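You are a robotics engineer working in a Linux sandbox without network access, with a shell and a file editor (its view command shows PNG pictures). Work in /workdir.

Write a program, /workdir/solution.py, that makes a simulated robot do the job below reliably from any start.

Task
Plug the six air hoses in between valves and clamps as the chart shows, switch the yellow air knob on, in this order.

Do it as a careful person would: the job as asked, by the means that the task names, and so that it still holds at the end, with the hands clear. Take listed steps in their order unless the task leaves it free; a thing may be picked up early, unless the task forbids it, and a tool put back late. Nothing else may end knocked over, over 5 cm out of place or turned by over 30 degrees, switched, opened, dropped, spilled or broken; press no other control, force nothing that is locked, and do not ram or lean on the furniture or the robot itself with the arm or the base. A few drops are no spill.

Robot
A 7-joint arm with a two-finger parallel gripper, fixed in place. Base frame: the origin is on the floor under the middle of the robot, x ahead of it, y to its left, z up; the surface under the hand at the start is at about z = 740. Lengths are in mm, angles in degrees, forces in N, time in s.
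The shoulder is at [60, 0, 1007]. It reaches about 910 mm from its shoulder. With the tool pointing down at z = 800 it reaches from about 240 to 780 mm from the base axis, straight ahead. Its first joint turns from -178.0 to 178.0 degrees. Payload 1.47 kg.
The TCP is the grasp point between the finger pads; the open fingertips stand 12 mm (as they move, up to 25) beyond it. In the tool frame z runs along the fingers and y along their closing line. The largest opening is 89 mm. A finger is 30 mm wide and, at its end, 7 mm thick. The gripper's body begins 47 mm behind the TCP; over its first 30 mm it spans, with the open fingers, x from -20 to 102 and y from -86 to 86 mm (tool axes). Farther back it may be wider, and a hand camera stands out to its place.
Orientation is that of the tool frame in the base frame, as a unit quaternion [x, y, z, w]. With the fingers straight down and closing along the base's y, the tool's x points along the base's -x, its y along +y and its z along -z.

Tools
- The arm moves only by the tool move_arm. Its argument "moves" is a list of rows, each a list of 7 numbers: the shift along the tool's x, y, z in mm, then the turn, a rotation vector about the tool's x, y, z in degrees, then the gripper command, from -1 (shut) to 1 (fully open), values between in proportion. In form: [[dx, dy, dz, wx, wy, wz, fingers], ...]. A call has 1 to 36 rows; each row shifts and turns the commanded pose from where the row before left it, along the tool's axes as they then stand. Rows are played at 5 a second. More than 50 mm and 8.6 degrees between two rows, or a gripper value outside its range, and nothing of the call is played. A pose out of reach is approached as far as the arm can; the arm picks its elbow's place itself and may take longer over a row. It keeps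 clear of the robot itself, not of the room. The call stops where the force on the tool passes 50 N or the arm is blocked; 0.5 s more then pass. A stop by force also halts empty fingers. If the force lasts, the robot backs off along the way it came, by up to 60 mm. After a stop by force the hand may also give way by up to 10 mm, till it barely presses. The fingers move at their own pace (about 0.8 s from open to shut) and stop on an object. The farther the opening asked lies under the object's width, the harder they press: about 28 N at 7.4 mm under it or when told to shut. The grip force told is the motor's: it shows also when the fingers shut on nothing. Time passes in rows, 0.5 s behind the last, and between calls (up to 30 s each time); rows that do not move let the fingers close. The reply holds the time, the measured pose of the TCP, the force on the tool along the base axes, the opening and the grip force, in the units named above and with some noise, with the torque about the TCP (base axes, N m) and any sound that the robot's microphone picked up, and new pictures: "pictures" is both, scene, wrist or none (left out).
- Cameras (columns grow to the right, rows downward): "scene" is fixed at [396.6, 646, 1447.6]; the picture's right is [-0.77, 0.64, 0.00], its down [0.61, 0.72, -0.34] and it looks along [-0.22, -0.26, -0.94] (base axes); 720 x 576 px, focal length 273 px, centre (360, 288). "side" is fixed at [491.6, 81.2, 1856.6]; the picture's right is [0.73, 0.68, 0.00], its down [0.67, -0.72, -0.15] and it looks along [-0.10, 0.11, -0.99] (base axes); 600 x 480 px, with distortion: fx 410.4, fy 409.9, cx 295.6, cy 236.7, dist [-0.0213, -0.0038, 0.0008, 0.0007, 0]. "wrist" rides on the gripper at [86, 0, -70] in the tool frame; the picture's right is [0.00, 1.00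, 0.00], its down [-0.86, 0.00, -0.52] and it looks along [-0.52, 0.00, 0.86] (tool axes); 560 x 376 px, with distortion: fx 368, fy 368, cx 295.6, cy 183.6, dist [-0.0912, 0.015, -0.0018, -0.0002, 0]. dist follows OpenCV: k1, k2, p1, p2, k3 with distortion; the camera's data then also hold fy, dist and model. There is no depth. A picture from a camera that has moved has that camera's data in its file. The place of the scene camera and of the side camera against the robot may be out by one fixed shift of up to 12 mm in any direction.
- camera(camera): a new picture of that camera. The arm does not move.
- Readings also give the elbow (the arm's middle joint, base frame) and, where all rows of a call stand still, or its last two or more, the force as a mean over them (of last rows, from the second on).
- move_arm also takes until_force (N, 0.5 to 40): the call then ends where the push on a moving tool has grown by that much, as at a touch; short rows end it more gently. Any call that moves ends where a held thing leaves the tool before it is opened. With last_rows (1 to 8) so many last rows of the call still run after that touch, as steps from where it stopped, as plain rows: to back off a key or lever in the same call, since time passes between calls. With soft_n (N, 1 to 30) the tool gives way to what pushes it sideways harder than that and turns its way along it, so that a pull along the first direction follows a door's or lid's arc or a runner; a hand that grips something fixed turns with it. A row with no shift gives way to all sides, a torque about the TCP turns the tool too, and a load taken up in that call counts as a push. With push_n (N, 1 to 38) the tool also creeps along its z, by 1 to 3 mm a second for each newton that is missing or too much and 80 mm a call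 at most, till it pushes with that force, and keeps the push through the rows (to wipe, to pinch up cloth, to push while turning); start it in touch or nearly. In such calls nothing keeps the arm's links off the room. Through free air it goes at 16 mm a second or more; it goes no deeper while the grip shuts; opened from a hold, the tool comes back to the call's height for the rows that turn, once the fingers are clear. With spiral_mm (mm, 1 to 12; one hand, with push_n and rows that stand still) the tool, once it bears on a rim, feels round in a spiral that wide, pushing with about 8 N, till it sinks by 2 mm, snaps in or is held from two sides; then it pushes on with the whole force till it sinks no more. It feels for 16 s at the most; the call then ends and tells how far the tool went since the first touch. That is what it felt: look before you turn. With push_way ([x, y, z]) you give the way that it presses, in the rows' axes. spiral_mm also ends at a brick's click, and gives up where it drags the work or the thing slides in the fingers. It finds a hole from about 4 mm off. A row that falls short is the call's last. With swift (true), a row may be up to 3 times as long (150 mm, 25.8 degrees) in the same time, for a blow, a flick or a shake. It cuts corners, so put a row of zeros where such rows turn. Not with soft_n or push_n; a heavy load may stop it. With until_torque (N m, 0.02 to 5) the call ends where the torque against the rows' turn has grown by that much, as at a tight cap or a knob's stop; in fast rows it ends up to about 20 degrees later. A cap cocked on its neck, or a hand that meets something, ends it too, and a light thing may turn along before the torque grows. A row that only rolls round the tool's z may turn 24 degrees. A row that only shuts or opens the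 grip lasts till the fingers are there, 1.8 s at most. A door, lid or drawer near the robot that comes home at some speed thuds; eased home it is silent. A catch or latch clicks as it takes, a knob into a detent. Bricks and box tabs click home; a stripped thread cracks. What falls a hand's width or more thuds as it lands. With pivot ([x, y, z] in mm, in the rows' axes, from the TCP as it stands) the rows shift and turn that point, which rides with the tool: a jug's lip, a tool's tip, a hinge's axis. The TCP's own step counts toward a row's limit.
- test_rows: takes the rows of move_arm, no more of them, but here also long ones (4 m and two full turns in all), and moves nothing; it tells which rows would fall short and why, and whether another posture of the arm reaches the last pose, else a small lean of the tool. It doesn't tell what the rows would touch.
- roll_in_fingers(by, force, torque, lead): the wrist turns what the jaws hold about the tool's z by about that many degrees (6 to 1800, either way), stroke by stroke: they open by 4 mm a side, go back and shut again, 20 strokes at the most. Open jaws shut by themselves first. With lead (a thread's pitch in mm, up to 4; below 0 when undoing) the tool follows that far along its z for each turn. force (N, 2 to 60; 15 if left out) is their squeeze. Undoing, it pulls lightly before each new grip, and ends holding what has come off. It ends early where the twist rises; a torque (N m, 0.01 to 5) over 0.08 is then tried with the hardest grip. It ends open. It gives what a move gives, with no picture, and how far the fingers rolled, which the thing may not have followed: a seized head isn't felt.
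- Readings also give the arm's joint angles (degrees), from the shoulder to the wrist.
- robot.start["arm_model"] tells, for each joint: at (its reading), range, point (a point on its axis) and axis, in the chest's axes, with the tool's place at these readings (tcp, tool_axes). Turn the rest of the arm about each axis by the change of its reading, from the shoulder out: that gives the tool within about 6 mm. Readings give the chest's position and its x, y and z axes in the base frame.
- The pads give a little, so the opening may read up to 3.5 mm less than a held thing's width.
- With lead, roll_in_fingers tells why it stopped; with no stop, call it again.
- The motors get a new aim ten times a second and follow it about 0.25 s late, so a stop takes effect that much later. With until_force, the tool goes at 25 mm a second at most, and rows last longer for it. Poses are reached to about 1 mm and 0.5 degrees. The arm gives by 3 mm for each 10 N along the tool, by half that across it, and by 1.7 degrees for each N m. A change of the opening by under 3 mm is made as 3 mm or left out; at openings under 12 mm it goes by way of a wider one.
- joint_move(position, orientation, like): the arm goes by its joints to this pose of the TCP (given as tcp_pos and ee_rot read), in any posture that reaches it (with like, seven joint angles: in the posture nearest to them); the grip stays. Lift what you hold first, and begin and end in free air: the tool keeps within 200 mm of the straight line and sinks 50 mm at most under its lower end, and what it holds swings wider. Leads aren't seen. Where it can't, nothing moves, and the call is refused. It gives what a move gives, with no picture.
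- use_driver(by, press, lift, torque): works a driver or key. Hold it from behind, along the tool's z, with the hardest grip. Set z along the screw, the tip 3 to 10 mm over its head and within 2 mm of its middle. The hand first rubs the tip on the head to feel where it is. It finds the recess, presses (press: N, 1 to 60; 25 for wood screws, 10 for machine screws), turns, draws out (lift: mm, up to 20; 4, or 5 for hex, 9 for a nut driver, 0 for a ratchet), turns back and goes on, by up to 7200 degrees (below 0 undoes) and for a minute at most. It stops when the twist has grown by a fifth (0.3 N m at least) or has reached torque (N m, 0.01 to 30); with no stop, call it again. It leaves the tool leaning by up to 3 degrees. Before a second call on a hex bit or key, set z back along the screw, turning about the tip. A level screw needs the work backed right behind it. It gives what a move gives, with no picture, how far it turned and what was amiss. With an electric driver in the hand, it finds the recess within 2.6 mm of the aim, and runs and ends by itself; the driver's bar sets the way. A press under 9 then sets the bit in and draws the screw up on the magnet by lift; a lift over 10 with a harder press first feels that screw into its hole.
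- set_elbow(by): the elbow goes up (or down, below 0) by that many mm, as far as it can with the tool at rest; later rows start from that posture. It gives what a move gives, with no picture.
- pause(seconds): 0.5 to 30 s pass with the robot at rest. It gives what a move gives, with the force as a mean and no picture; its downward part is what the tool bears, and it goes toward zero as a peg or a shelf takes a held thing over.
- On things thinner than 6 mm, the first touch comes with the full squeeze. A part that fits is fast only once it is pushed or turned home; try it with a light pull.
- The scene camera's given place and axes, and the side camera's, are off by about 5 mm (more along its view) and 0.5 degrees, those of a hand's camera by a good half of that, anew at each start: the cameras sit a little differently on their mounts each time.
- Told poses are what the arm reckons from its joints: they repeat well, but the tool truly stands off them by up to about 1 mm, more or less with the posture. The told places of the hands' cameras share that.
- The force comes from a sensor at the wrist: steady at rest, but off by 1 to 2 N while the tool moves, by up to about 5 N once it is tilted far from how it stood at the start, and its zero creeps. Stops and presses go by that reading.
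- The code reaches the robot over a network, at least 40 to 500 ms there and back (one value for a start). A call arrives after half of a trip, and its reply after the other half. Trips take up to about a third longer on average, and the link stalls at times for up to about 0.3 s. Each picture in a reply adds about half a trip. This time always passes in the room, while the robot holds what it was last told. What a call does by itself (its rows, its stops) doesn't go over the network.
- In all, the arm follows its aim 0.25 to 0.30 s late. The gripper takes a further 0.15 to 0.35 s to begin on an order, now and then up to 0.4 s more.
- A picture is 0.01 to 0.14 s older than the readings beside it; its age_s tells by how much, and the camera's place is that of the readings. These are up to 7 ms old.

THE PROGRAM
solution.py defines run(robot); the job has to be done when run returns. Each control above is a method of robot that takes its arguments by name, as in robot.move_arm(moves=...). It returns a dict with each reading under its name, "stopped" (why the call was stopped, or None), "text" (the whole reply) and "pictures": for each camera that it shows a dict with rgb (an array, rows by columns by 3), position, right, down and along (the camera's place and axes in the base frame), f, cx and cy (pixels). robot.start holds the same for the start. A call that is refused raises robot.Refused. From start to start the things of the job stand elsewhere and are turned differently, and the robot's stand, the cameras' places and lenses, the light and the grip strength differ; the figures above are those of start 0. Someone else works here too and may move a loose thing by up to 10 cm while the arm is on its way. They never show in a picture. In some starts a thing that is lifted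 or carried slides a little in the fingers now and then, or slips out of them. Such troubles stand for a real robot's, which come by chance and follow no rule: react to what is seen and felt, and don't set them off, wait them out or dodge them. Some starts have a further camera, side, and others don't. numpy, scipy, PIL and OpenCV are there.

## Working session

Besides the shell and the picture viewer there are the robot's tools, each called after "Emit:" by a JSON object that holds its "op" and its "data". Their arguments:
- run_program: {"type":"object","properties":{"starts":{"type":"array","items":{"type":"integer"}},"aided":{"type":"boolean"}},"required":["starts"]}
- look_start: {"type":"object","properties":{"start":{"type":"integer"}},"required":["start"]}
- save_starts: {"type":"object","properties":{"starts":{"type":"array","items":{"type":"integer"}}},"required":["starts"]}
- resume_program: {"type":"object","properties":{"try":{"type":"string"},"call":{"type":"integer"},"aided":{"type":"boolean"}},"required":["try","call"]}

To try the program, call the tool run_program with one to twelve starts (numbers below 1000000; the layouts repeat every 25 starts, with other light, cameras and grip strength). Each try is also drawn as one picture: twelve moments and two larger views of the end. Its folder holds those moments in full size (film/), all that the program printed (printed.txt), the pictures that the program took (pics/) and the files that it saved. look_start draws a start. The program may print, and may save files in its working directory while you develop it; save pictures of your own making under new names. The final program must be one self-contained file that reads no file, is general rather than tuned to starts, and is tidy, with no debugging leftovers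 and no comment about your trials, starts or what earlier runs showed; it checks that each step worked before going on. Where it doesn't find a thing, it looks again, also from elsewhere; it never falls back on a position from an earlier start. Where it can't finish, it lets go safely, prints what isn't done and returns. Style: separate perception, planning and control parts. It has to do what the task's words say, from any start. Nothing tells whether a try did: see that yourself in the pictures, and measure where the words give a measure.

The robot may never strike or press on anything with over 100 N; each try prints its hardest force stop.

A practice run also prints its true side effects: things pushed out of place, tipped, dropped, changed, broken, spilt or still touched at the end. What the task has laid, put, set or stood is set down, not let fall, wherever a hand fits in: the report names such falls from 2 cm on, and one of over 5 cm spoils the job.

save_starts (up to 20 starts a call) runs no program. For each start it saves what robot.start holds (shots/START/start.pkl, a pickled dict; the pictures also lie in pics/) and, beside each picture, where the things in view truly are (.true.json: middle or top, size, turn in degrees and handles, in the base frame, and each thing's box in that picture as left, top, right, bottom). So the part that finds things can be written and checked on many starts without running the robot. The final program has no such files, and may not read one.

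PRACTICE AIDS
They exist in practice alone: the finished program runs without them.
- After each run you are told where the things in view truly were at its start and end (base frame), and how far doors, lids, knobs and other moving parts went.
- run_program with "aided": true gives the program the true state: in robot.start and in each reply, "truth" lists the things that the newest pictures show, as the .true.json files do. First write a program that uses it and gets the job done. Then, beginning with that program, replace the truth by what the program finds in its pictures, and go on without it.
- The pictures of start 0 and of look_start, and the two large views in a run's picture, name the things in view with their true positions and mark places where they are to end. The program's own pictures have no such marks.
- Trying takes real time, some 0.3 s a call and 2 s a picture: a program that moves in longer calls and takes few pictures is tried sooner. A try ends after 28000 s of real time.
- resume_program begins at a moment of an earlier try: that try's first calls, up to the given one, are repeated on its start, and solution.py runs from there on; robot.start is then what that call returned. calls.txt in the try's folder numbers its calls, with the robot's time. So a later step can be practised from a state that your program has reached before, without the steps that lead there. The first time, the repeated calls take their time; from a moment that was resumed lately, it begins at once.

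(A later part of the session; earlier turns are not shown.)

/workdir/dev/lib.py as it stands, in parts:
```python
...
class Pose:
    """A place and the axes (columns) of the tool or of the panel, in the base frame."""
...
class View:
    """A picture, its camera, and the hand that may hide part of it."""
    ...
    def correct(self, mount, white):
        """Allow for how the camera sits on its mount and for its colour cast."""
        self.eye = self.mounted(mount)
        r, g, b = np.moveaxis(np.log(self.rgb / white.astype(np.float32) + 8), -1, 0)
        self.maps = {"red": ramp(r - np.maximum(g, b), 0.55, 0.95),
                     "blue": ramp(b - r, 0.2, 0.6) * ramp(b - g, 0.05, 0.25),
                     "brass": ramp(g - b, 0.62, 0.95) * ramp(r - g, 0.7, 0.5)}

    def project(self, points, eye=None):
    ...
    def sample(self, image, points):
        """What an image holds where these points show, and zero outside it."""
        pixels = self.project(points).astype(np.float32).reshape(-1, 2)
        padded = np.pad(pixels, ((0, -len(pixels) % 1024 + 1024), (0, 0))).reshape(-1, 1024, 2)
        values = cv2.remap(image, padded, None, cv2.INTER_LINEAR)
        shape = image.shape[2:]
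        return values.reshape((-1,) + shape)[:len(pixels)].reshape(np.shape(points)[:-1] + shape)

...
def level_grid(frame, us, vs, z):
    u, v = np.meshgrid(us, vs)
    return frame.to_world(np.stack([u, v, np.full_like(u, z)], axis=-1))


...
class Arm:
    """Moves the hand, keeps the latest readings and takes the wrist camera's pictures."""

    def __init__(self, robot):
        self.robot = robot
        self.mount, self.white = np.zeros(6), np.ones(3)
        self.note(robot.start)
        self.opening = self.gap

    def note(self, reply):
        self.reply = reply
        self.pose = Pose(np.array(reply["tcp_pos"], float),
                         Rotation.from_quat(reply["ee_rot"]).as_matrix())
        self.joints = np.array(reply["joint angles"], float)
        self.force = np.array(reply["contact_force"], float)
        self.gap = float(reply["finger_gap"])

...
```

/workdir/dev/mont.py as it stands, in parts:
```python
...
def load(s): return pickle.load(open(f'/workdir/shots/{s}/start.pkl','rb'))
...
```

Emit:
{"op": "run_program", "data": {"starts": [0,2,4,9,15,19,20,21,22,23,24,31]}}

```text
start 0: the program ran to its end; ended at 24 s after 16 calls; force stops 0; side effects: none; picture: runs/009_start0/film.png
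truly, at the start (base frame, mm): blue air hose middle [123.0, 468.0, 744.0]; blue hose plug middle [221.0, 406.0, 748.0], turned -54.0 degrees; blue hose plug middle [238.0, 455.0, 748.0], turned 25.0 degrees; blue air hose middle [276.0, 537.0, 746.0]; blue hose plug middle [333.0, 434.0, 748.0], turned -115.0 degrees; blue hose plug middle [369.0, 471.0, 748.0], turned -138.0 degrees; blue air hose middle [303.0, 601.0, 746.0]; blue hose plug middle [402.0, 543.0, 749.0], turned -145.0 degrees; blue hose plug middle [413.0, 572.0, 748.0], turned -88.0 degrees; red air hose middle [672.0, -39.0, 744.0]; red hose plug middle [573.0, 20.0, 748.0], turned 2.0 degrees; red hose plug middle [609.0, 58.0, 748.0], turned -84.0 degrees; red air hose middle [767.0, 29.0, 744.0]; red hose plug middle [662.0, 74.0, 748.0], turned 17.0 degrees; red hose plug middle [690.0, 117.0, 748.0], turned -65.0 degrees; red air hose middle [851.0, 70.0, 744.0]
truly, at the end (base frame, mm): blue air hose middle [123.0, 468.0, 744.0]; blue hose plug middle [221.0, 406.0, 748.0], turned -54.0 degrees; blue hose plug middle [238.0, 455.0, 748.0], turned 25.0 degrees; blue air hose middle [276.0, 537.0, 746.0]; blue hose plug middle [333.0, 434.0, 748.0], turned -115.0 degrees; blue hose plug middle [369.0, 471.0, 748.0], turned -138.0 degrees; blue air hose middle [303.0, 601.0, 746.0]; blue hose plug middle [402.0, 543.0, 749.0], turned -145.0 degrees; blue hose plug middle [413.0, 572.0, 748.0], turned -88.0 degrees; red air hose middle [672.0, -39.0, 744.0]; red hose plug middle [573.0, 20.0, 748.0], turned 2.0 degrees; red hose plug middle [609.0, 58.0, 748.0], turned -84.0 degrees; red air hose middle [767.0, 29.0, 744.0]; red hose plug middle [662.0, 74.0, 748.0], turned 17.0 degrees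; red hose plug middle [690.0, 117.0, 748.0], turned -65.0 degrees; red air hose middle [851.0, 70.0, 744.0]
[ 5.065e+02  2.944e+02 -2.000e-01] 45.1 [-0.99  0.63  3.33 -0.06  0.16  0.07] [1.03 1.   0.97]
real 60 cpu 2 robot 24 calls 17 19:45:36

start 2: the program ran to its end; ended at 27 s after 16 calls; force stops 0; side effects: none; picture: runs/009_start2/film.png
truly, at the start (base frame, mm): blue air hose middle [101.0, 511.0, 744.0]; blue hose plug middle [149.0, 405.0, 748.0], turned -88.0 degrees; blue hose plug middle [190.0, 436.0, 748.0], turned -8.0 degrees; blue air hose middle [269.0, 595.0, 744.0]; blue hose plug middle [296.0, 482.0, 748.0], turned -83.0 degrees; blue hose plug middle [343.0, 505.0, 748.0], turned -34.0 degrees; blue air hose middle [280.0, 640.0, 749.0]; blue hose plug middle [371.0, 576.0, 749.0], turned 8.0 degrees; blue hose plug middle [385.0, 621.0, 748.0], turned 146.0 degrees; red air hose middle [656.0, 11.0, 744.0]; red hose plug middle [548.0, 52.0, 748.0], turned 12.0 degrees; red hose plug middle [577.0, 95.0, 748.0], turned -74.0 degrees; red air hose middle [726.0, 83.0, 744.0]; red hose plug middle [623.0, 136.0, 748.0], turned 6.0 degrees; red hose plug middle [657.0, 175.0, 748.0], turned -81.0 degrees; red air hose middle [834.0, 175.0, 744.0]
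truly, at the end (base frame, mm): blue air hose middle [101.0, 511.0, 744.0]; blue hose plug middle [149.0, 405.0, 748.0], turned -88.0 degrees; blue hose plug middle [190.0, 436.0, 748.0], turned -8.0 degrees; blue air hose middle [269.0, 595.0, 744.0]; blue hose plug middle [296.0, 482.0, 748.0], turned -83.0 degrees; blue hose plug middle [343.0, 505.0, 748.0], turned -34.0 degrees; blue air hose middle [280.0, 640.0, 749.0]; blue hose plug middle [371.0, 576.0, 749.0], turned 8.0 degrees; blue hose plug middle [385.0, 621.0, 748.0], turned 146.0 degrees; red air hose middle [656.0, 11.0, 744.0]; red hose plug middle [548.0, 52.0, 748.0], turned 12.0 degrees; red hose plug middle [577.0, 95.0, 748.0], turned -74.0 degrees; red air hose middle [726.0, 83.0, 744.0]; red hose plug middle [623.0, 136.0, 748.0], turned 6.0 degrees; red hose plug middle [657.0, 175.0, 748.0], turned -81.0 degrees; red air hose middle [834.0, 175.0, 744.0]
[471.3 329.7  -0.9] 45.23 [-2.99 -1.06  3.15  0.25  0.19 -0.08] [1. 1. 1.]
real 82 cpu 2 robot 26 calls 17 19:45:11

start 4: the program ran to its end; ended at 23 s after 16 calls; force stops 0; side effects: none; picture: runs/009_start4/film.png
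truly, at the start (base frame, mm): blue air hose middle [153.0, 482.0, 744.0]; blue hose plug middle [228.0, 393.0, 748.0], turned -85.0 degrees; blue hose plug middle [258.0, 434.0, 748.0], turned 29.0 degrees; blue air hose middle [243.0, 510.0, 744.0]; blue hose plug middle [330.0, 432.0, 748.0], turned -66.0 degrees; blue hose plug middle [354.0, 479.0, 748.0], turned 19.0 degrees; blue air hose middle [267.0, 591.0, 744.0]; blue hose plug middle [370.0, 538.0, 748.0], turned -37.0 degrees; blue hose plug middle [382.0, 588.0, 748.0], turned 26.0 degrees; red air hose middle [658.0, -44.0, 746.0]; red hose plug middle [559.0, 20.0, 748.0], turned -122.0 degrees; red hose plug middle [600.0, 55.0, 749.0], turned -155.0 degrees; red air hose middle [725.0, -21.0, 746.0]; red hose plug middle [680.0, 86.0, 748.0], turned -10.0 degrees; red hose plug middle [730.0, 95.0, 748.0], turned -1.0 degrees; red air hose middle [815.0, 119.0, 744.0]
truly, at the end (base frame, mm): blue air hose middle [153.0, 482.0, 744.0]; blue hose plug middle [228.0, 393.0, 748.0], turned -85.0 degrees; blue hose plug middle [258.0, 434.0, 748.0], turned 29.0 degrees; blue air hose middle [243.0, 510.0, 744.0]; blue hose plug middle [330.0, 432.0, 748.0], turned -66.0 degrees; blue hose plug middle [354.0, 479.0, 748.0], turned 19.0 degrees; blue air hose middle [267.0, 591.0, 744.0]; blue hose plug middle [370.0, 538.0, 748.0], turned -37.0 degrees; blue hose plug middle [382.0, 588.0, 748.0], turned 26.0 degrees; red air hose middle [658.0, -44.0, 746.0]; red hose plug middle [559.0, 20.0, 748.0], turned -122.0 degrees; red hose plug middle [600.0, 55.0, 749.0], turned -155.0 degrees; red air hose middle [725.0, -21.0, 746.0]; red hose plug middle [680.0, 86.0, 748.0], turned -10.0 degrees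; red hose plug middle [730.0, 95.0, 748.0], turned -1.0 degrees; red air hose middle [815.0, 119.0, 744.0]
[5.070e+02 2.956e+02 2.000e-01] 44.96 [-2.03 -1.83 -2.41  0.01  0.33 -0.15] [1.03 1.01 0.95]
real 59 cpu 2 robot 22 calls 17 19:45:33

start 9: the program ran to its end; ended at 23 s after 17 calls; force stops 0; side effects: none; picture: runs/009_start9/film.png
truly, at the start (base frame, mm): blue air hose middle [52.0, 514.0, 744.0]; blue hose plug middle [114.0, 416.0, 748.0], turned -79.0 degrees; blue hose plug middle [150.0, 453.0, 748.0], turned 0.0 degrees; blue air hose middle [153.0, 641.0, 744.0]; blue hose plug middle [182.0, 530.0, 748.0], turned -112.0 degrees; blue hose plug middle [228.0, 552.0, 748.0], turned -12.0 degrees; blue air hose middle [248.0, 665.0, 744.0]; blue hose plug middle [310.0, 566.0, 748.0], turned -52.0 degrees; blue hose plug middle [345.0, 604.0, 748.0], turned 4.0 degrees; red air hose middle [554.0, -2.0, 746.0]; red hose plug middle [447.0, 50.0, 748.0], turned -123.0 degrees; red hose plug middle [481.0, 80.0, 748.0], turned -107.0 degrees; red air hose middle [598.0, 58.0, 747.0]; red hose plug middle [524.0, 139.0, 749.0], turned 59.0 degrees; red hose plug middle [555.0, 170.0, 748.0], turned 19.0 degrees; red air hose middle [782.0, 188.0, 744.0]
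truly, at the end (base frame, mm): blue air hose middle [52.0, 514.0, 744.0]; blue hose plug middle [114.0, 416.0, 748.0], turned -79.0 degrees; blue hose plug middle [150.0, 453.0, 748.0], turned 0.0 degrees; blue air hose middle [153.0, 641.0, 744.0]; blue hose plug middle [182.0, 530.0, 748.0], turned -112.0 degrees; blue hose plug middle [228.0, 552.0, 748.0], turned -12.0 degrees; blue air hose middle [248.0, 665.0, 744.0]; blue hose plug middle [310.0, 566.0, 748.0], turned -52.0 degrees; blue hose plug middle [345.0, 604.0, 748.0], turned 4.0 degrees; red air hose middle [554.0, -2.0, 746.0]; red hose plug middle [447.0, 50.0, 748.0], turned -123.0 degrees; red hose plug middle [481.0, 80.0, 748.0], turned -107.0 degrees; red air hose middle [598.0, 58.0, 747.0]; red hose plug middle [524.0, 139.0, 749.0], turned 59.0 degrees; red hose plug middle [555.0, 170.0, 748.0], turned 19.0 degrees; red air hose middle [782.0, 188.0, 744.0]
[401.1 329.4  -0.7] 44.96 [-1.94  0.18  0.74 -0.19  0.08 -0.12] [1.09 1.01 0.9 ]
real 58 cpu 2 robot 23 calls 18 19:45:39

start 15: the program ran to its end; ended at 20 s after 17 calls; force stops 0; side effects: none; picture: runs/009_start15/film.png
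truly, at the start (base frame, mm): blue air hose middle [105.0, 502.0, 746.0]; blue hose plug middle [187.0, 419.0, 748.0], turned 16.0 degrees; blue hose plug middle [199.0, 446.0, 749.0], turned 94.0 degrees; blue air hose middle [131.0, 552.0, 746.0]; blue hose plug middle [241.0, 516.0, 748.0], turned 76.0 degrees; blue hose plug middle [244.0, 552.0, 748.0], turned 31.0 degrees; blue air hose middle [274.0, 683.0, 744.0]; blue hose plug middle [339.0, 588.0, 748.0], turned -78.0 degrees; blue hose plug middle [374.0, 626.0, 748.0], turned 2.0 degrees; red air hose middle [609.0, 44.0, 746.0]; red hose plug middle [502.0, 81.0, 748.0], turned 49.0 degrees; red hose plug middle [517.0, 114.0, 748.0], turned 62.0 degrees; red air hose middle [657.0, 65.0, 746.0]; red hose plug middle [609.0, 166.0, 749.0], turned 72.0 degrees; red hose plug middle [639.0, 180.0, 748.0], turned -11.0 degrees; red air hose middle [776.0, 137.0, 744.0]
truly, at the end (base frame, mm): blue air hose middle [105.0, 502.0, 746.0]; blue hose plug middle [187.0, 419.0, 748.0], turned 16.0 degrees; blue hose plug middle [199.0, 446.0, 749.0], turned 94.0 degrees; blue air hose middle [131.0, 552.0, 746.0]; blue hose plug middle [241.0, 516.0, 748.0], turned 76.0 degrees; blue hose plug middle [244.0, 552.0, 748.0], turned 31.0 degrees; blue air hose middle [274.0, 683.0, 744.0]; blue hose plug middle [339.0, 588.0, 748.0], turned -78.0 degrees; blue hose plug middle [374.0, 626.0, 748.0], turned 2.0 degrees; red air hose middle [609.0, 44.0, 746.0]; red hose plug middle [502.0, 81.0, 748.0], turned 49.0 degrees; red hose plug middle [517.0, 114.0, 748.0], turned 62.0 degrees; red air hose middle [657.0, 65.0, 746.0]; red hose plug middle [609.0, 166.0, 749.0], turned 72.0 degrees; red hose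 plug middle [639.0, 180.0, 748.0], turned -11.0 degrees; red air hose middle [776.0, 137.0, 744.0]
[436.8 365.6  -0. ] 44.92 [ 0.15  0.24  3.67 -0.17 -0.06 -0.05] [1.03 1.01 0.96]
real 88 cpu 2 robot 20 calls 18 19:44:02

start 19: the program ran to its end; ended at 18 s after 16 calls; force stops 0; side effects: none; picture: runs/009_start19/film.png
truly, at the start (base frame, mm): blue air hose middle [43.0, 491.0, 744.0]; blue hose plug middle [114.0, 399.0, 748.0], turned -74.0 degrees; blue hose plug middle [147.0, 439.0, 748.0], turned 5.0 degrees; blue air hose middle [142.0, 623.0, 744.0]; blue hose plug middle [198.0, 522.0, 748.0], turned -83.0 degrees; blue hose plug middle [236.0, 556.0, 748.0], turned -4.0 degrees; blue air hose middle [222.0, 665.0, 744.0]; blue hose plug middle [286.0, 568.0, 748.0], turned -78.0 degrees; blue hose plug middle [321.0, 605.0, 748.0], turned 1.0 degrees; red air hose middle [621.0, -11.0, 744.0]; red hose plug middle [514.0, 34.0, 748.0], turned -6.0 degrees; red hose plug middle [544.0, 76.0, 748.0], turned -59.0 degrees; red air hose middle [724.0, 46.0, 744.0]; red hose plug middle [609.0, 56.0, 748.0], turned 21.0 degrees; red hose plug middle [621.0, 91.0, 748.0], turned -19.0 degrees; red air hose middle [710.0, 86.0, 750.0]
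truly, at the end (base frame, mm): blue air hose middle [43.0, 491.0, 744.0]; blue hose plug middle [114.0, 399.0, 748.0], turned -74.0 degrees; blue hose plug middle [147.0, 439.0, 748.0], turned 5.0 degrees; blue air hose middle [142.0, 623.0, 744.0]; blue hose plug middle [198.0, 522.0, 748.0], turned -83.0 degrees; blue hose plug middle [236.0, 556.0, 748.0], turned -4.0 degrees; blue air hose middle [222.0, 665.0, 744.0]; blue hose plug middle [286.0, 568.0, 748.0], turned -78.0 degrees; blue hose plug middle [321.0, 605.0, 748.0], turned 1.0 degrees; red air hose middle [621.0, -11.0, 744.0]; red hose plug middle [514.0, 34.0, 748.0], turned -6.0 degrees; red hose plug middle [544.0, 76.0, 748.0], turned -59.0 degrees; red air hose middle [724.0, 46.0, 744.0]; red hose plug middle [609.0, 56.0, 748.0], turned 21.0 degrees; red hose plug middle [621.0, 91.0, 748.0], turned -19.0 degrees; red air hose middle [710.0, 86.0, 750.0]
[401.1 329.8   0.5] 45.1 [-0.62 -3.49  3.47 -0.16 -0.02  0.13] [1.01 1.01 0.98]
real 79 cpu 2 robot 18 calls 17 19:44:57

start 20: the program ran to its end; ended at 22 s after 16 calls; force stops 0; side effects: none; picture: runs/009_start20/film.png
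truly, at the start (base frame, mm): blue air hose middle [349.0, 126.0, 744.0]; blue hose plug middle [318.0, 15.0, 748.0], turned -127.0 degrees; blue hose plug middle [370.0, 12.0, 748.0], turned -48.0 degrees; blue air hose middle [493.0, 163.0, 744.0]; blue hose plug middle [428.0, 62.0, 748.0], turned -157.0 degrees; blue hose plug middle [477.0, 52.0, 748.0], turned -150.0 degrees; blue air hose middle [617.0, 199.0, 746.0]; blue hose plug middle [559.0, 103.0, 748.0], turned 58.0 degrees; blue hose plug middle [595.0, 94.0, 750.0], turned 100.0 degrees; red air hose middle [317.0, -566.0, 744.0]; red hose plug middle [335.0, -451.0, 748.0], turned -66.0 degrees; red hose plug middle [383.0, -471.0, 748.0], turned -152.0 degrees; red air hose middle [463.0, -590.0, 744.0]; red hose plug middle [453.0, -473.0, 748.0], turned -78.0 degrees; red hose plug middle [484.0, -482.0, 748.0], turned -44.0 degrees; red air hose middle [583.0, -608.0, 746.0]
truly, at the end (base frame, mm): blue air hose middle [349.0, 126.0, 744.0]; blue hose plug middle [318.0, 15.0, 748.0], turned -127.0 degrees; blue hose plug middle [370.0, 12.0, 748.0], turned -48.0 degrees; blue air hose middle [493.0, 163.0, 744.0]; blue hose plug middle [428.0, 62.0, 748.0], turned -157.0 degrees; blue hose plug middle [477.0, 52.0, 748.0], turned -150.0 degrees; blue air hose middle [617.0, 199.0, 746.0]; blue hose plug middle [559.0, 103.0, 748.0], turned 58.0 degrees; blue hose plug middle [595.0, 94.0, 750.0], turned 100.0 degrees; red air hose middle [317.0, -566.0, 744.0]; red hose plug middle [335.0, -451.0, 748.0], turned -66.0 degrees; red hose plug middle [383.0, -471.0, 748.0], turned -152.0 degrees; red air hose middle [463.0, -590.0, 744.0]; red hose plug middle [453.0, -473.0, 748.0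], turned -78.0 degrees; red hose plug middle [484.0, -482.0, 748.0], turned -44.0 degrees; red air hose middle [583.0, -608.0, 746.0]
[ 467.2 -200.1   -1. ] 0.07 [ 1.03  1.04 -1.58 -0.14  0.01 -0.12] [1.03 1.02 0.95]
real 89 cpu 1 robot 21 calls 17 19:43:58

start 21: the program ran to its end; ended at 22 s after 16 calls; force stops 0; side effects: none; picture: runs/009_start21/film.png
truly, at the start (base frame, mm): blue air hose middle [113.0, 501.0, 744.0]; blue hose plug middle [207.0, 433.0, 748.0], turned -44.0 degrees; blue hose plug middle [228.0, 480.0, 748.0], turned 23.0 degrees; blue air hose middle [245.0, 655.0, 746.0]; blue hose plug middle [254.0, 544.0, 748.0], turned 12.0 degrees; blue hose plug middle [271.0, 545.0, 749.0], turned 16.0 degrees; blue air hose middle [275.0, 694.0, 745.0]; blue hose plug middle [349.0, 607.0, 748.0], turned -114.0 degrees; blue hose plug middle [373.0, 635.0, 748.0], turned -132.0 degrees; red air hose middle [654.0, -9.0, 744.0]; red hose plug middle [573.0, 74.0, 748.0], turned -13.0 degrees; red hose plug middle [617.0, 101.0, 748.0], turned -99.0 degrees; red air hose middle [780.0, 109.0, 745.0]; red hose plug middle [669.0, 145.0, 748.0], turned -117.0 degrees; red hose plug middle [692.0, 181.0, 748.0], turned -103.0 degrees; red air hose middle [807.0, 149.0, 746.0]
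truly, at the end (base frame, mm): blue air hose middle [113.0, 501.0, 744.0]; blue hose plug middle [207.0, 433.0, 748.0], turned -44.0 degrees; blue hose plug middle [228.0, 480.0, 748.0], turned 23.0 degrees; blue air hose middle [245.0, 655.0, 746.0]; blue hose plug middle [254.0, 544.0, 748.0], turned 12.0 degrees; blue hose plug middle [271.0, 545.0, 749.0], turned 16.0 degrees; blue air hose middle [275.0, 694.0, 745.0]; blue hose plug middle [349.0, 607.0, 748.0], turned -114.0 degrees; blue hose plug middle [373.0, 635.0, 748.0], turned -132.0 degrees; red air hose middle [654.0, -9.0, 744.0]; red hose plug middle [573.0, 74.0, 748.0], turned -13.0 degrees; red hose plug middle [617.0, 101.0, 748.0], turned -99.0 degrees; red air hose middle [780.0, 109.0, 745.0]; red hose plug middle [669.0, 145.0, 748.0], turned -117.0 degrees; red hose plug middle [692.0, 181.0, 748.0], turned -103.0 degrees; red air hose middle [807.0, 149.0, 746.0]
[506.1 365.5  -1.5] 45.6 [-0.58  2.75  1.24  0.02  0.41 -0.34] [0.99 1.01 0.99]
real 80 cpu 2 robot 22 calls 17 19:44:56

start 22: the program ran to its end; ended at 25 s after 17 calls; force stops 0; side effects: none; picture: runs/009_start22/film.png
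truly, at the start (base frame, mm): blue air hose middle [50.0, 475.0, 744.0]; blue hose plug middle [154.0, 424.0, 748.0], turned 72.0 degrees; blue hose plug middle [166.0, 474.0, 748.0], turned 64.0 degrees; blue air hose middle [115.0, 655.0, 744.0]; blue hose plug middle [202.0, 579.0, 748.0], turned -63.0 degrees; blue hose plug middle [227.0, 624.0, 748.0], turned 16.0 degrees; blue air hose middle [192.0, 737.0, 744.0]; blue hose plug middle [261.0, 644.0, 748.0], turned -75.0 degrees; blue hose plug middle [294.0, 683.0, 748.0], turned 4.0 degrees; red air hose middle [498.0, 50.0, 744.0]; red hose plug middle [431.0, 145.0, 748.0], turned -29.0 degrees; red hose plug middle [479.0, 164.0, 748.0], turned -109.0 degrees; red air hose middle [679.0, 121.0, 744.0]; red hose plug middle [589.0, 195.0, 748.0], turned -6.0 degrees; red hose plug middle [630.0, 226.0, 748.0], turned -93.0 degrees; red air hose middle [724.0, 203.0, 744.0]
truly, at the end (base frame, mm): blue air hose middle [50.0, 475.0, 744.0]; blue hose plug middle [154.0, 424.0, 748.0], turned 72.0 degrees; blue hose plug middle [166.0, 474.0, 748.0], turned 64.0 degrees; blue air hose middle [115.0, 655.0, 744.0]; blue hose plug middle [202.0, 579.0, 748.0], turned -63.0 degrees; blue hose plug middle [227.0, 624.0, 748.0], turned 16.0 degrees; blue air hose middle [192.0, 737.0, 744.0]; blue hose plug middle [261.0, 644.0, 748.0], turned -75.0 degrees; blue hose plug middle [294.0, 683.0, 748.0], turned 4.0 degrees; red air hose middle [498.0, 50.0, 744.0]; red hose plug middle [431.0, 145.0, 748.0], turned -29.0 degrees; red hose plug middle [479.0, 164.0, 748.0], turned -109.0 degrees; red air hose middle [679.0, 121.0, 744.0]; red hose plug middle [589.0, 195.0, 748.0], turned -6.0 degrees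; red hose plug middle [630.0, 226.0, 748.0], turned -93.0 degrees; red air hose middle [724.0, 203.0, 744.0]
[401.1 401.1  -1.4] 44.91 [ 1.02  0.2  -3.87  0.17 -0.14  0.04] [0.99 1.02 0.98]
real 103 cpu 1 robot 24 calls 18 19:44:13

start 23: the program ran to its end; ended at 23 s after 17 calls; force stops 0; side effects: none; picture: runs/009_start23/film.png
truly, at the start (base frame, mm): blue air hose middle [128.0, 463.0, 746.0]; blue hose plug middle [154.0, 352.0, 748.0], turned 23.0 degrees; blue hose plug middle [191.0, 366.0, 749.0], turned 28.0 degrees; blue air hose middle [133.0, 513.0, 745.0]; blue hose plug middle [244.0, 486.0, 748.0], turned -81.0 degrees; blue hose plug middle [246.0, 523.0, 748.0], turned -97.0 degrees; blue air hose middle [259.0, 662.0, 744.0]; blue hose plug middle [292.0, 551.0, 748.0], turned -95.0 degrees; blue hose plug middle [337.0, 576.0, 748.0], turned -16.0 degrees; red air hose middle [546.0, -67.0, 744.0]; red hose plug middle [505.0, 42.0, 748.0], turned -57.0 degrees; red hose plug middle [556.0, 49.0, 748.0], turned -132.0 degrees; red air hose middle [653.0, -7.0, 744.0]; red hose plug middle [600.0, 96.0, 748.0], turned -30.0 degrees; red hose plug middle [651.0, 108.0, 748.0], turned -116.0 degrees; red air hose middle [772.0, 104.0, 744.0]
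truly, at the end (base frame, mm): blue air hose middle [128.0, 463.0, 746.0]; blue hose plug middle [154.0, 352.0, 748.0], turned 23.0 degrees; blue hose plug middle [191.0, 366.0, 749.0], turned 28.0 degrees; blue air hose middle [133.0, 513.0, 745.0]; blue hose plug middle [244.0, 486.0, 748.0], turned -81.0 degrees; blue hose plug middle [246.0, 523.0, 748.0], turned -97.0 degrees; blue air hose middle [259.0, 662.0, 744.0]; blue hose plug middle [292.0, 551.0, 748.0], turned -95.0 degrees; blue hose plug middle [337.0, 576.0, 748.0], turned -16.0 degrees; red air hose middle [546.0, -67.0, 744.0]; red hose plug middle [505.0, 42.0, 748.0], turned -57.0 degrees; red hose plug middle [556.0, 49.0, 748.0], turned -132.0 degrees; red air hose middle [653.0, -7.0, 744.0]; red hose plug middle [600.0, 96.0, 748.0], turned -30.0 degrees; red hose plug middle [651.0, 108.0, 748.0], turned -116.0 degrees; red air hose middle [772.0, 104.0, 744.0]
[436.3 294.4  -0.6] 45.0 [-1.92 -0.1   1.47 -0.13 -0.08 -0.06] [1.04 1.02 0.94]
real 60 cpu 2 robot 23 calls 18 19:45:37

start 24: the program ran to its end; ended at 20 s after 16 calls; force stops 0; side effects: none; picture: runs/009_start24/film.png
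truly, at the start (base frame, mm): blue air hose middle [161.0, 527.0, 744.0]; blue hose plug middle [239.0, 441.0, 748.0], turned -69.0 degrees; blue hose plug middle [269.0, 484.0, 748.0], turned 10.0 degrees; blue air hose middle [210.0, 599.0, 744.0]; blue hose plug middle [296.0, 522.0, 748.0], turned -64.0 degrees; blue hose plug middle [321.0, 567.0, 748.0], turned 15.0 degrees; blue air hose middle [295.0, 725.0, 744.0]; blue hose plug middle [353.0, 625.0, 748.0], turned -81.0 degrees; blue hose plug middle [391.0, 661.0, 748.0], turned -2.0 degrees; red air hose middle [647.0, -2.0, 744.0]; red hose plug middle [580.0, 92.0, 748.0], turned -22.0 degrees; red hose plug middle [628.0, 112.0, 748.0], turned -108.0 degrees; red air hose middle [749.0, 116.0, 744.0]; red hose plug middle [651.0, 175.0, 748.0], turned 9.0 degrees; red hose plug middle [685.0, 214.0, 748.0], turned -64.0 degrees; red air hose middle [811.0, 173.0, 744.0]
truly, at the end (base frame, mm): blue air hose middle [161.0, 527.0, 744.0]; blue hose plug middle [239.0, 441.0, 748.0], turned -69.0 degrees; blue hose plug middle [269.0, 484.0, 748.0], turned 10.0 degrees; blue air hose middle [210.0, 599.0, 744.0]; blue hose plug middle [296.0, 522.0, 748.0], turned -64.0 degrees; blue hose plug middle [321.0, 567.0, 748.0], turned 15.0 degrees; blue air hose middle [295.0, 725.0, 744.0]; blue hose plug middle [353.0, 625.0, 748.0], turned -81.0 degrees; blue hose plug middle [391.0, 661.0, 748.0], turned -2.0 degrees; red air hose middle [647.0, -2.0, 744.0]; red hose plug middle [580.0, 92.0, 748.0], turned -22.0 degrees; red hose plug middle [628.0, 112.0, 748.0], turned -108.0 degrees; red air hose middle [749.0, 116.0, 744.0]; red hose plug middle [651.0, 175.0, 748.0], turned 9.0 degrees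; red hose plug middle [685.0, 214.0, 748.0], turned -64.0 degrees; red air hose middle [811.0, 173.0, 744.0]
[506.9 365.6  -0.7] 44.84 [ 2.67  2.64  0.33  0.01 -0.15  0.09] [1.   1.01 0.99]
real 83 cpu 1 robot 19 calls 17 19:43:49

start 31: the program ran to its end; ended at 26 s after 16 calls; force stops 0; side effects: none; picture: runs/009_start31/film.png
truly, at the start (base frame, mm): blue air hose middle [118.0, 480.0, 746.0]; blue hose plug middle [155.0, 370.0, 748.0], turned 23.0 degrees; blue hose plug middle [195.0, 396.0, 749.0], turned 46.0 degrees; blue air hose middle [154.0, 540.0, 746.0]; blue hose plug middle [241.0, 467.0, 748.0], turned -103.0 degrees; blue hose plug middle [264.0, 503.0, 748.0], turned -116.0 degrees; blue air hose middle [344.0, 668.0, 744.0]; blue hose plug middle [345.0, 553.0, 748.0], turned -112.0 degrees; blue hose plug middle [395.0, 564.0, 748.0], turned -32.0 degrees; red air hose middle [524.0, -87.0, 742.0]; red hose plug middle [465.0, 13.0, 748.0], turned -163.0 degrees; red hose plug middle [514.0, 28.0, 748.0], turned -156.0 degrees; red air hose middle [731.0, 33.0, 746.0]; red hose plug middle [620.0, 64.0, 748.0], turned -100.0 degrees; red hose plug middle [633.0, 77.0, 749.0], turned -128.0 degrees; red air hose middle [794.0, 72.0, 746.0]
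truly, at the end (base frame, mm): blue air hose middle [118.0, 480.0, 746.0]; blue hose plug middle [155.0, 370.0, 748.0], turned 23.0 degrees; blue hose plug middle [195.0, 396.0, 749.0], turned 46.0 degrees; blue air hose middle [154.0, 540.0, 746.0]; blue hose plug middle [241.0, 467.0, 748.0], turned -103.0 degrees; blue hose plug middle [264.0, 503.0, 748.0], turned -116.0 degrees; blue air hose middle [344.0, 668.0, 744.0]; blue hose plug middle [345.0, 553.0, 748.0], turned -112.0 degrees; blue hose plug middle [395.0, 564.0, 748.0], turned -32.0 degrees; red air hose middle [524.0, -87.0, 742.0]; red hose plug middle [465.0, 13.0, 748.0], turned -163.0 degrees; red hose plug middle [514.0, 28.0, 748.0], turned -156.0 degrees; red air hose middle [731.0, 33.0, 746.0]; red hose plug middle [620.0, 64.0, 748.0], turned -100.0 degrees; red hose plug middle [633.0, 77.0, 749.0], turned -128.0 degrees; red air hose middle [794.0, 72.0, 746.0]
[4.358e+02 2.950e+02 4.000e-01] 44.92 [-0.95 -1.11 -4.39 -0.28 -0.09  0.16] [1.03 1.03 0.94]
real 81 cpu 2 robot 26 calls 17 19:44:56
```

```bash
cd /workdir/dev; cat > logs.py <<'E'
from lib import *
import pickle, glob
def read(run):
    return pickle.load(open(f'/workdir/runs/{run}/log.pkl','rb'))
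def views_of(log, mount=np.zeros(6), white=np.ones(3)):
    out=[]; last=None
    for i,(name,kw,r) in enumerate(log):
        if 'tcp_pos' in r: last=r
        if i and 'wrist' in r.get('pictures',{}):
            v=View(r['pictures']['wrist'],Pose(np.array(last['tcp_pos']),Rotation.from_quat(last['ee_rot']).as_matrix()),last['finger_gap']); v.correct(mount,white); v.call=i; out.append(v)
    return out
def surveys():
    for d in sorted(glob.glob('/workdir/runs/00[89]_*')):
        run=d.split('/')[-1]; log,notes=read(run); p,R,mount,white=notes[0]
        vs=views_of(log,mount,white); 
        yield run.split('start')[1], Pose(p,R), vs, ({'blue':vs[3:5],'red':vs[6:8]} if len(vs)==8 else {'blue':vs[3:4],'red':vs[5:6]})
def sheet(ims,cols,name='a'):
    h=max(i.shape[0] for i in ims); w=max(i.shape[1] for i in ims); M=np.zeros((h*-(-len(ims)//cols),w*cols,3),np.uint8)
    for k,i in enumerate(ims): M[k//cols*h:k//cols*h+i.shape[0],k%cols*w:k%cols*w+i.shape[1]]=np.clip(i,0,255)
    cv2.imwrite(f'/workdir/tmp/{name}.png',M[...,::-1])
def label(im,t):
    im=np.ascontiguousarray(np.clip(im,0,255).astype(np.uint8)); cv2.putText(im,str(t),(3,16),0,0.55,(255,255,0),2); return im
E
python3 - <<'E'
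from logs import *
ims=[]
for s,panel,vs,hv in surveys():
    for c,sg in (('blue',1),('red',-1)):
        g=level_grid(panel,np.arange(-250,250,1.25)*sg,sg*np.arange(510,180,-1.25),746.)
        ims.append(label(hv[c][0].sample(hv[c][0].rgb,g),s))
sheet(ims,5)
E
```

```text
(no output)
```

View /workdir/tmp/a.png

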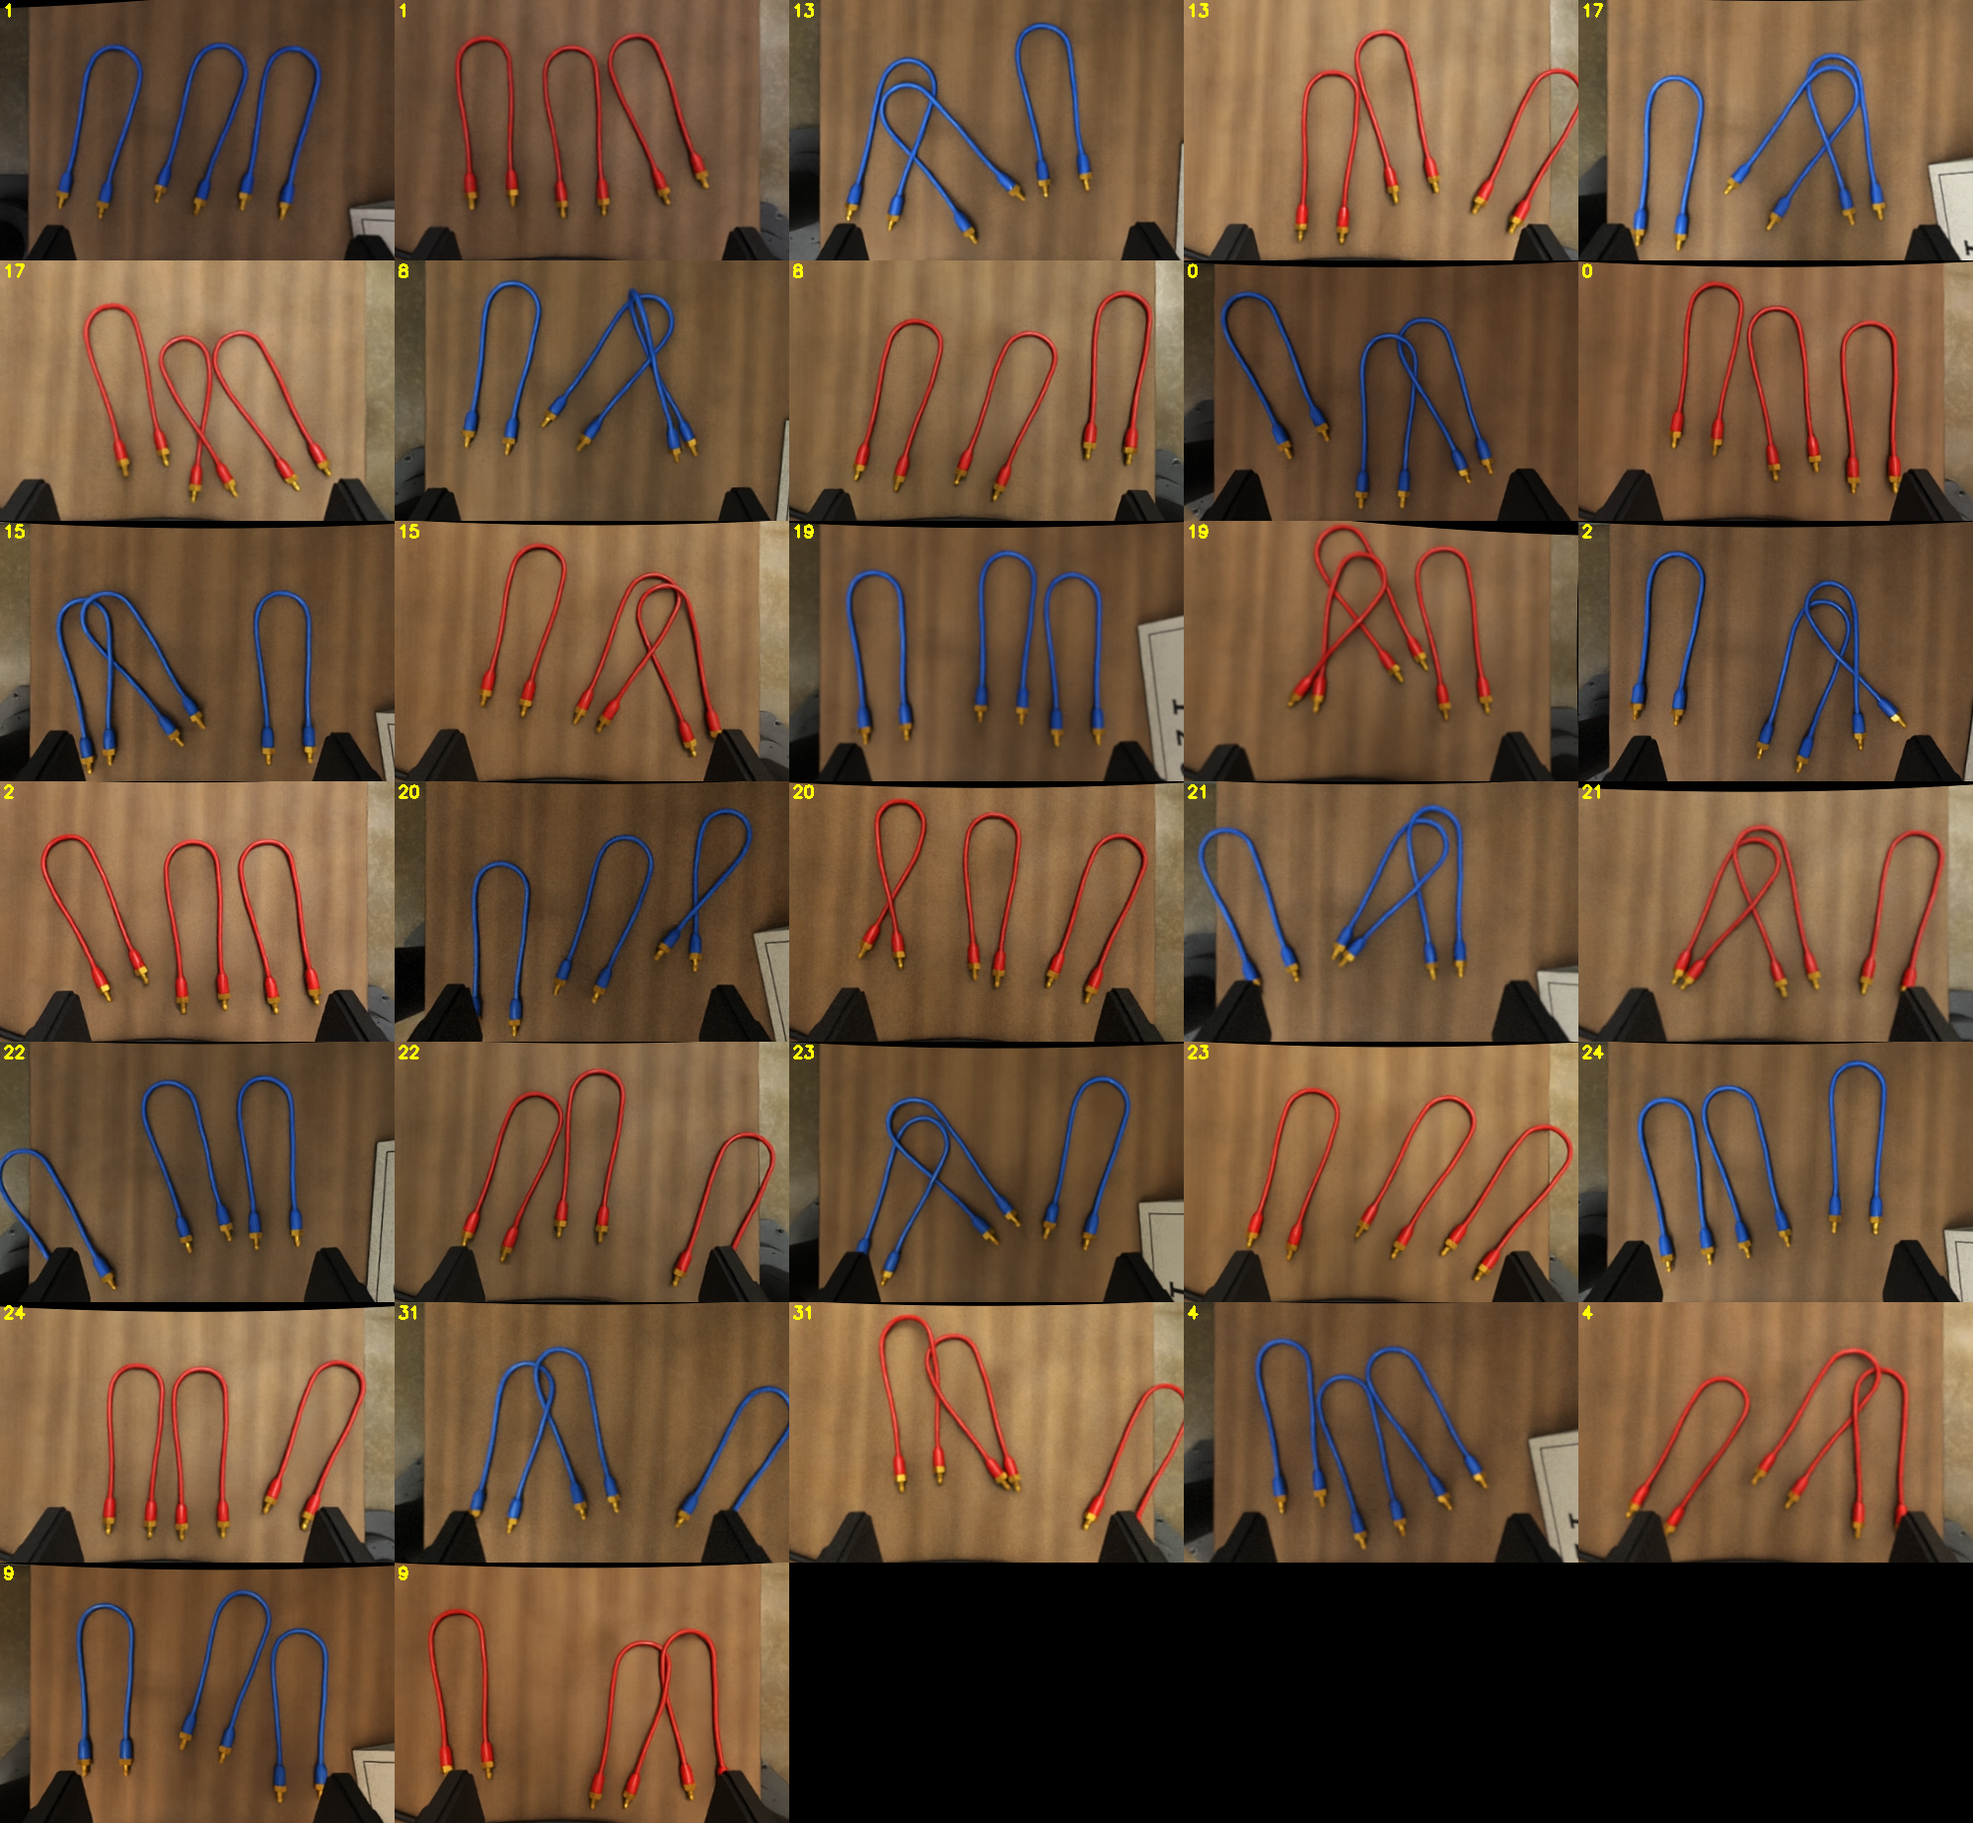

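```bash
cd /workdir/dev; python3 - <<'E'
from logs import *
C={('13','blue'):(925,120),('17','blue'):(1855,110),('8','blue'):(655,345),('0','blue'):(1425,370),('15','blue'):(100,640),('15','red'):(665,630),('19','red'):(1375,600),('2','blue'):(1860,640),('21','blue'):(1445,870),('21','red'):(1780,885),('23','blue'):(935,1165),('31','blue'):(550,1410),('31','red'):(945,1380),('4','red'):(1890,1410),('9','red'):(675,1695)}
ims=[]
for s,panel,vs,hv in surveys():
    for c,sg in (('blue',1),('red',-1)):
        if (s,c) not in C: continue
        x,y=C[s,c]; u=(-250+x%400*1.25); v=510-y%264*1.25
        g=level_grid(panel,np.arange(u-70,u+70,0.35)*sg,sg*np.arange(v+70,v-70,-.35),746.)
        w=hv[c][0]; px=w.project(g).astype(np.float32); im=cv2.remap(w.rgb,px,None,cv2.INTER_CUBIC)
        ims.append(label(im*1.3,s))
sheet(ims,5)
E
```

```text
(no output)
```

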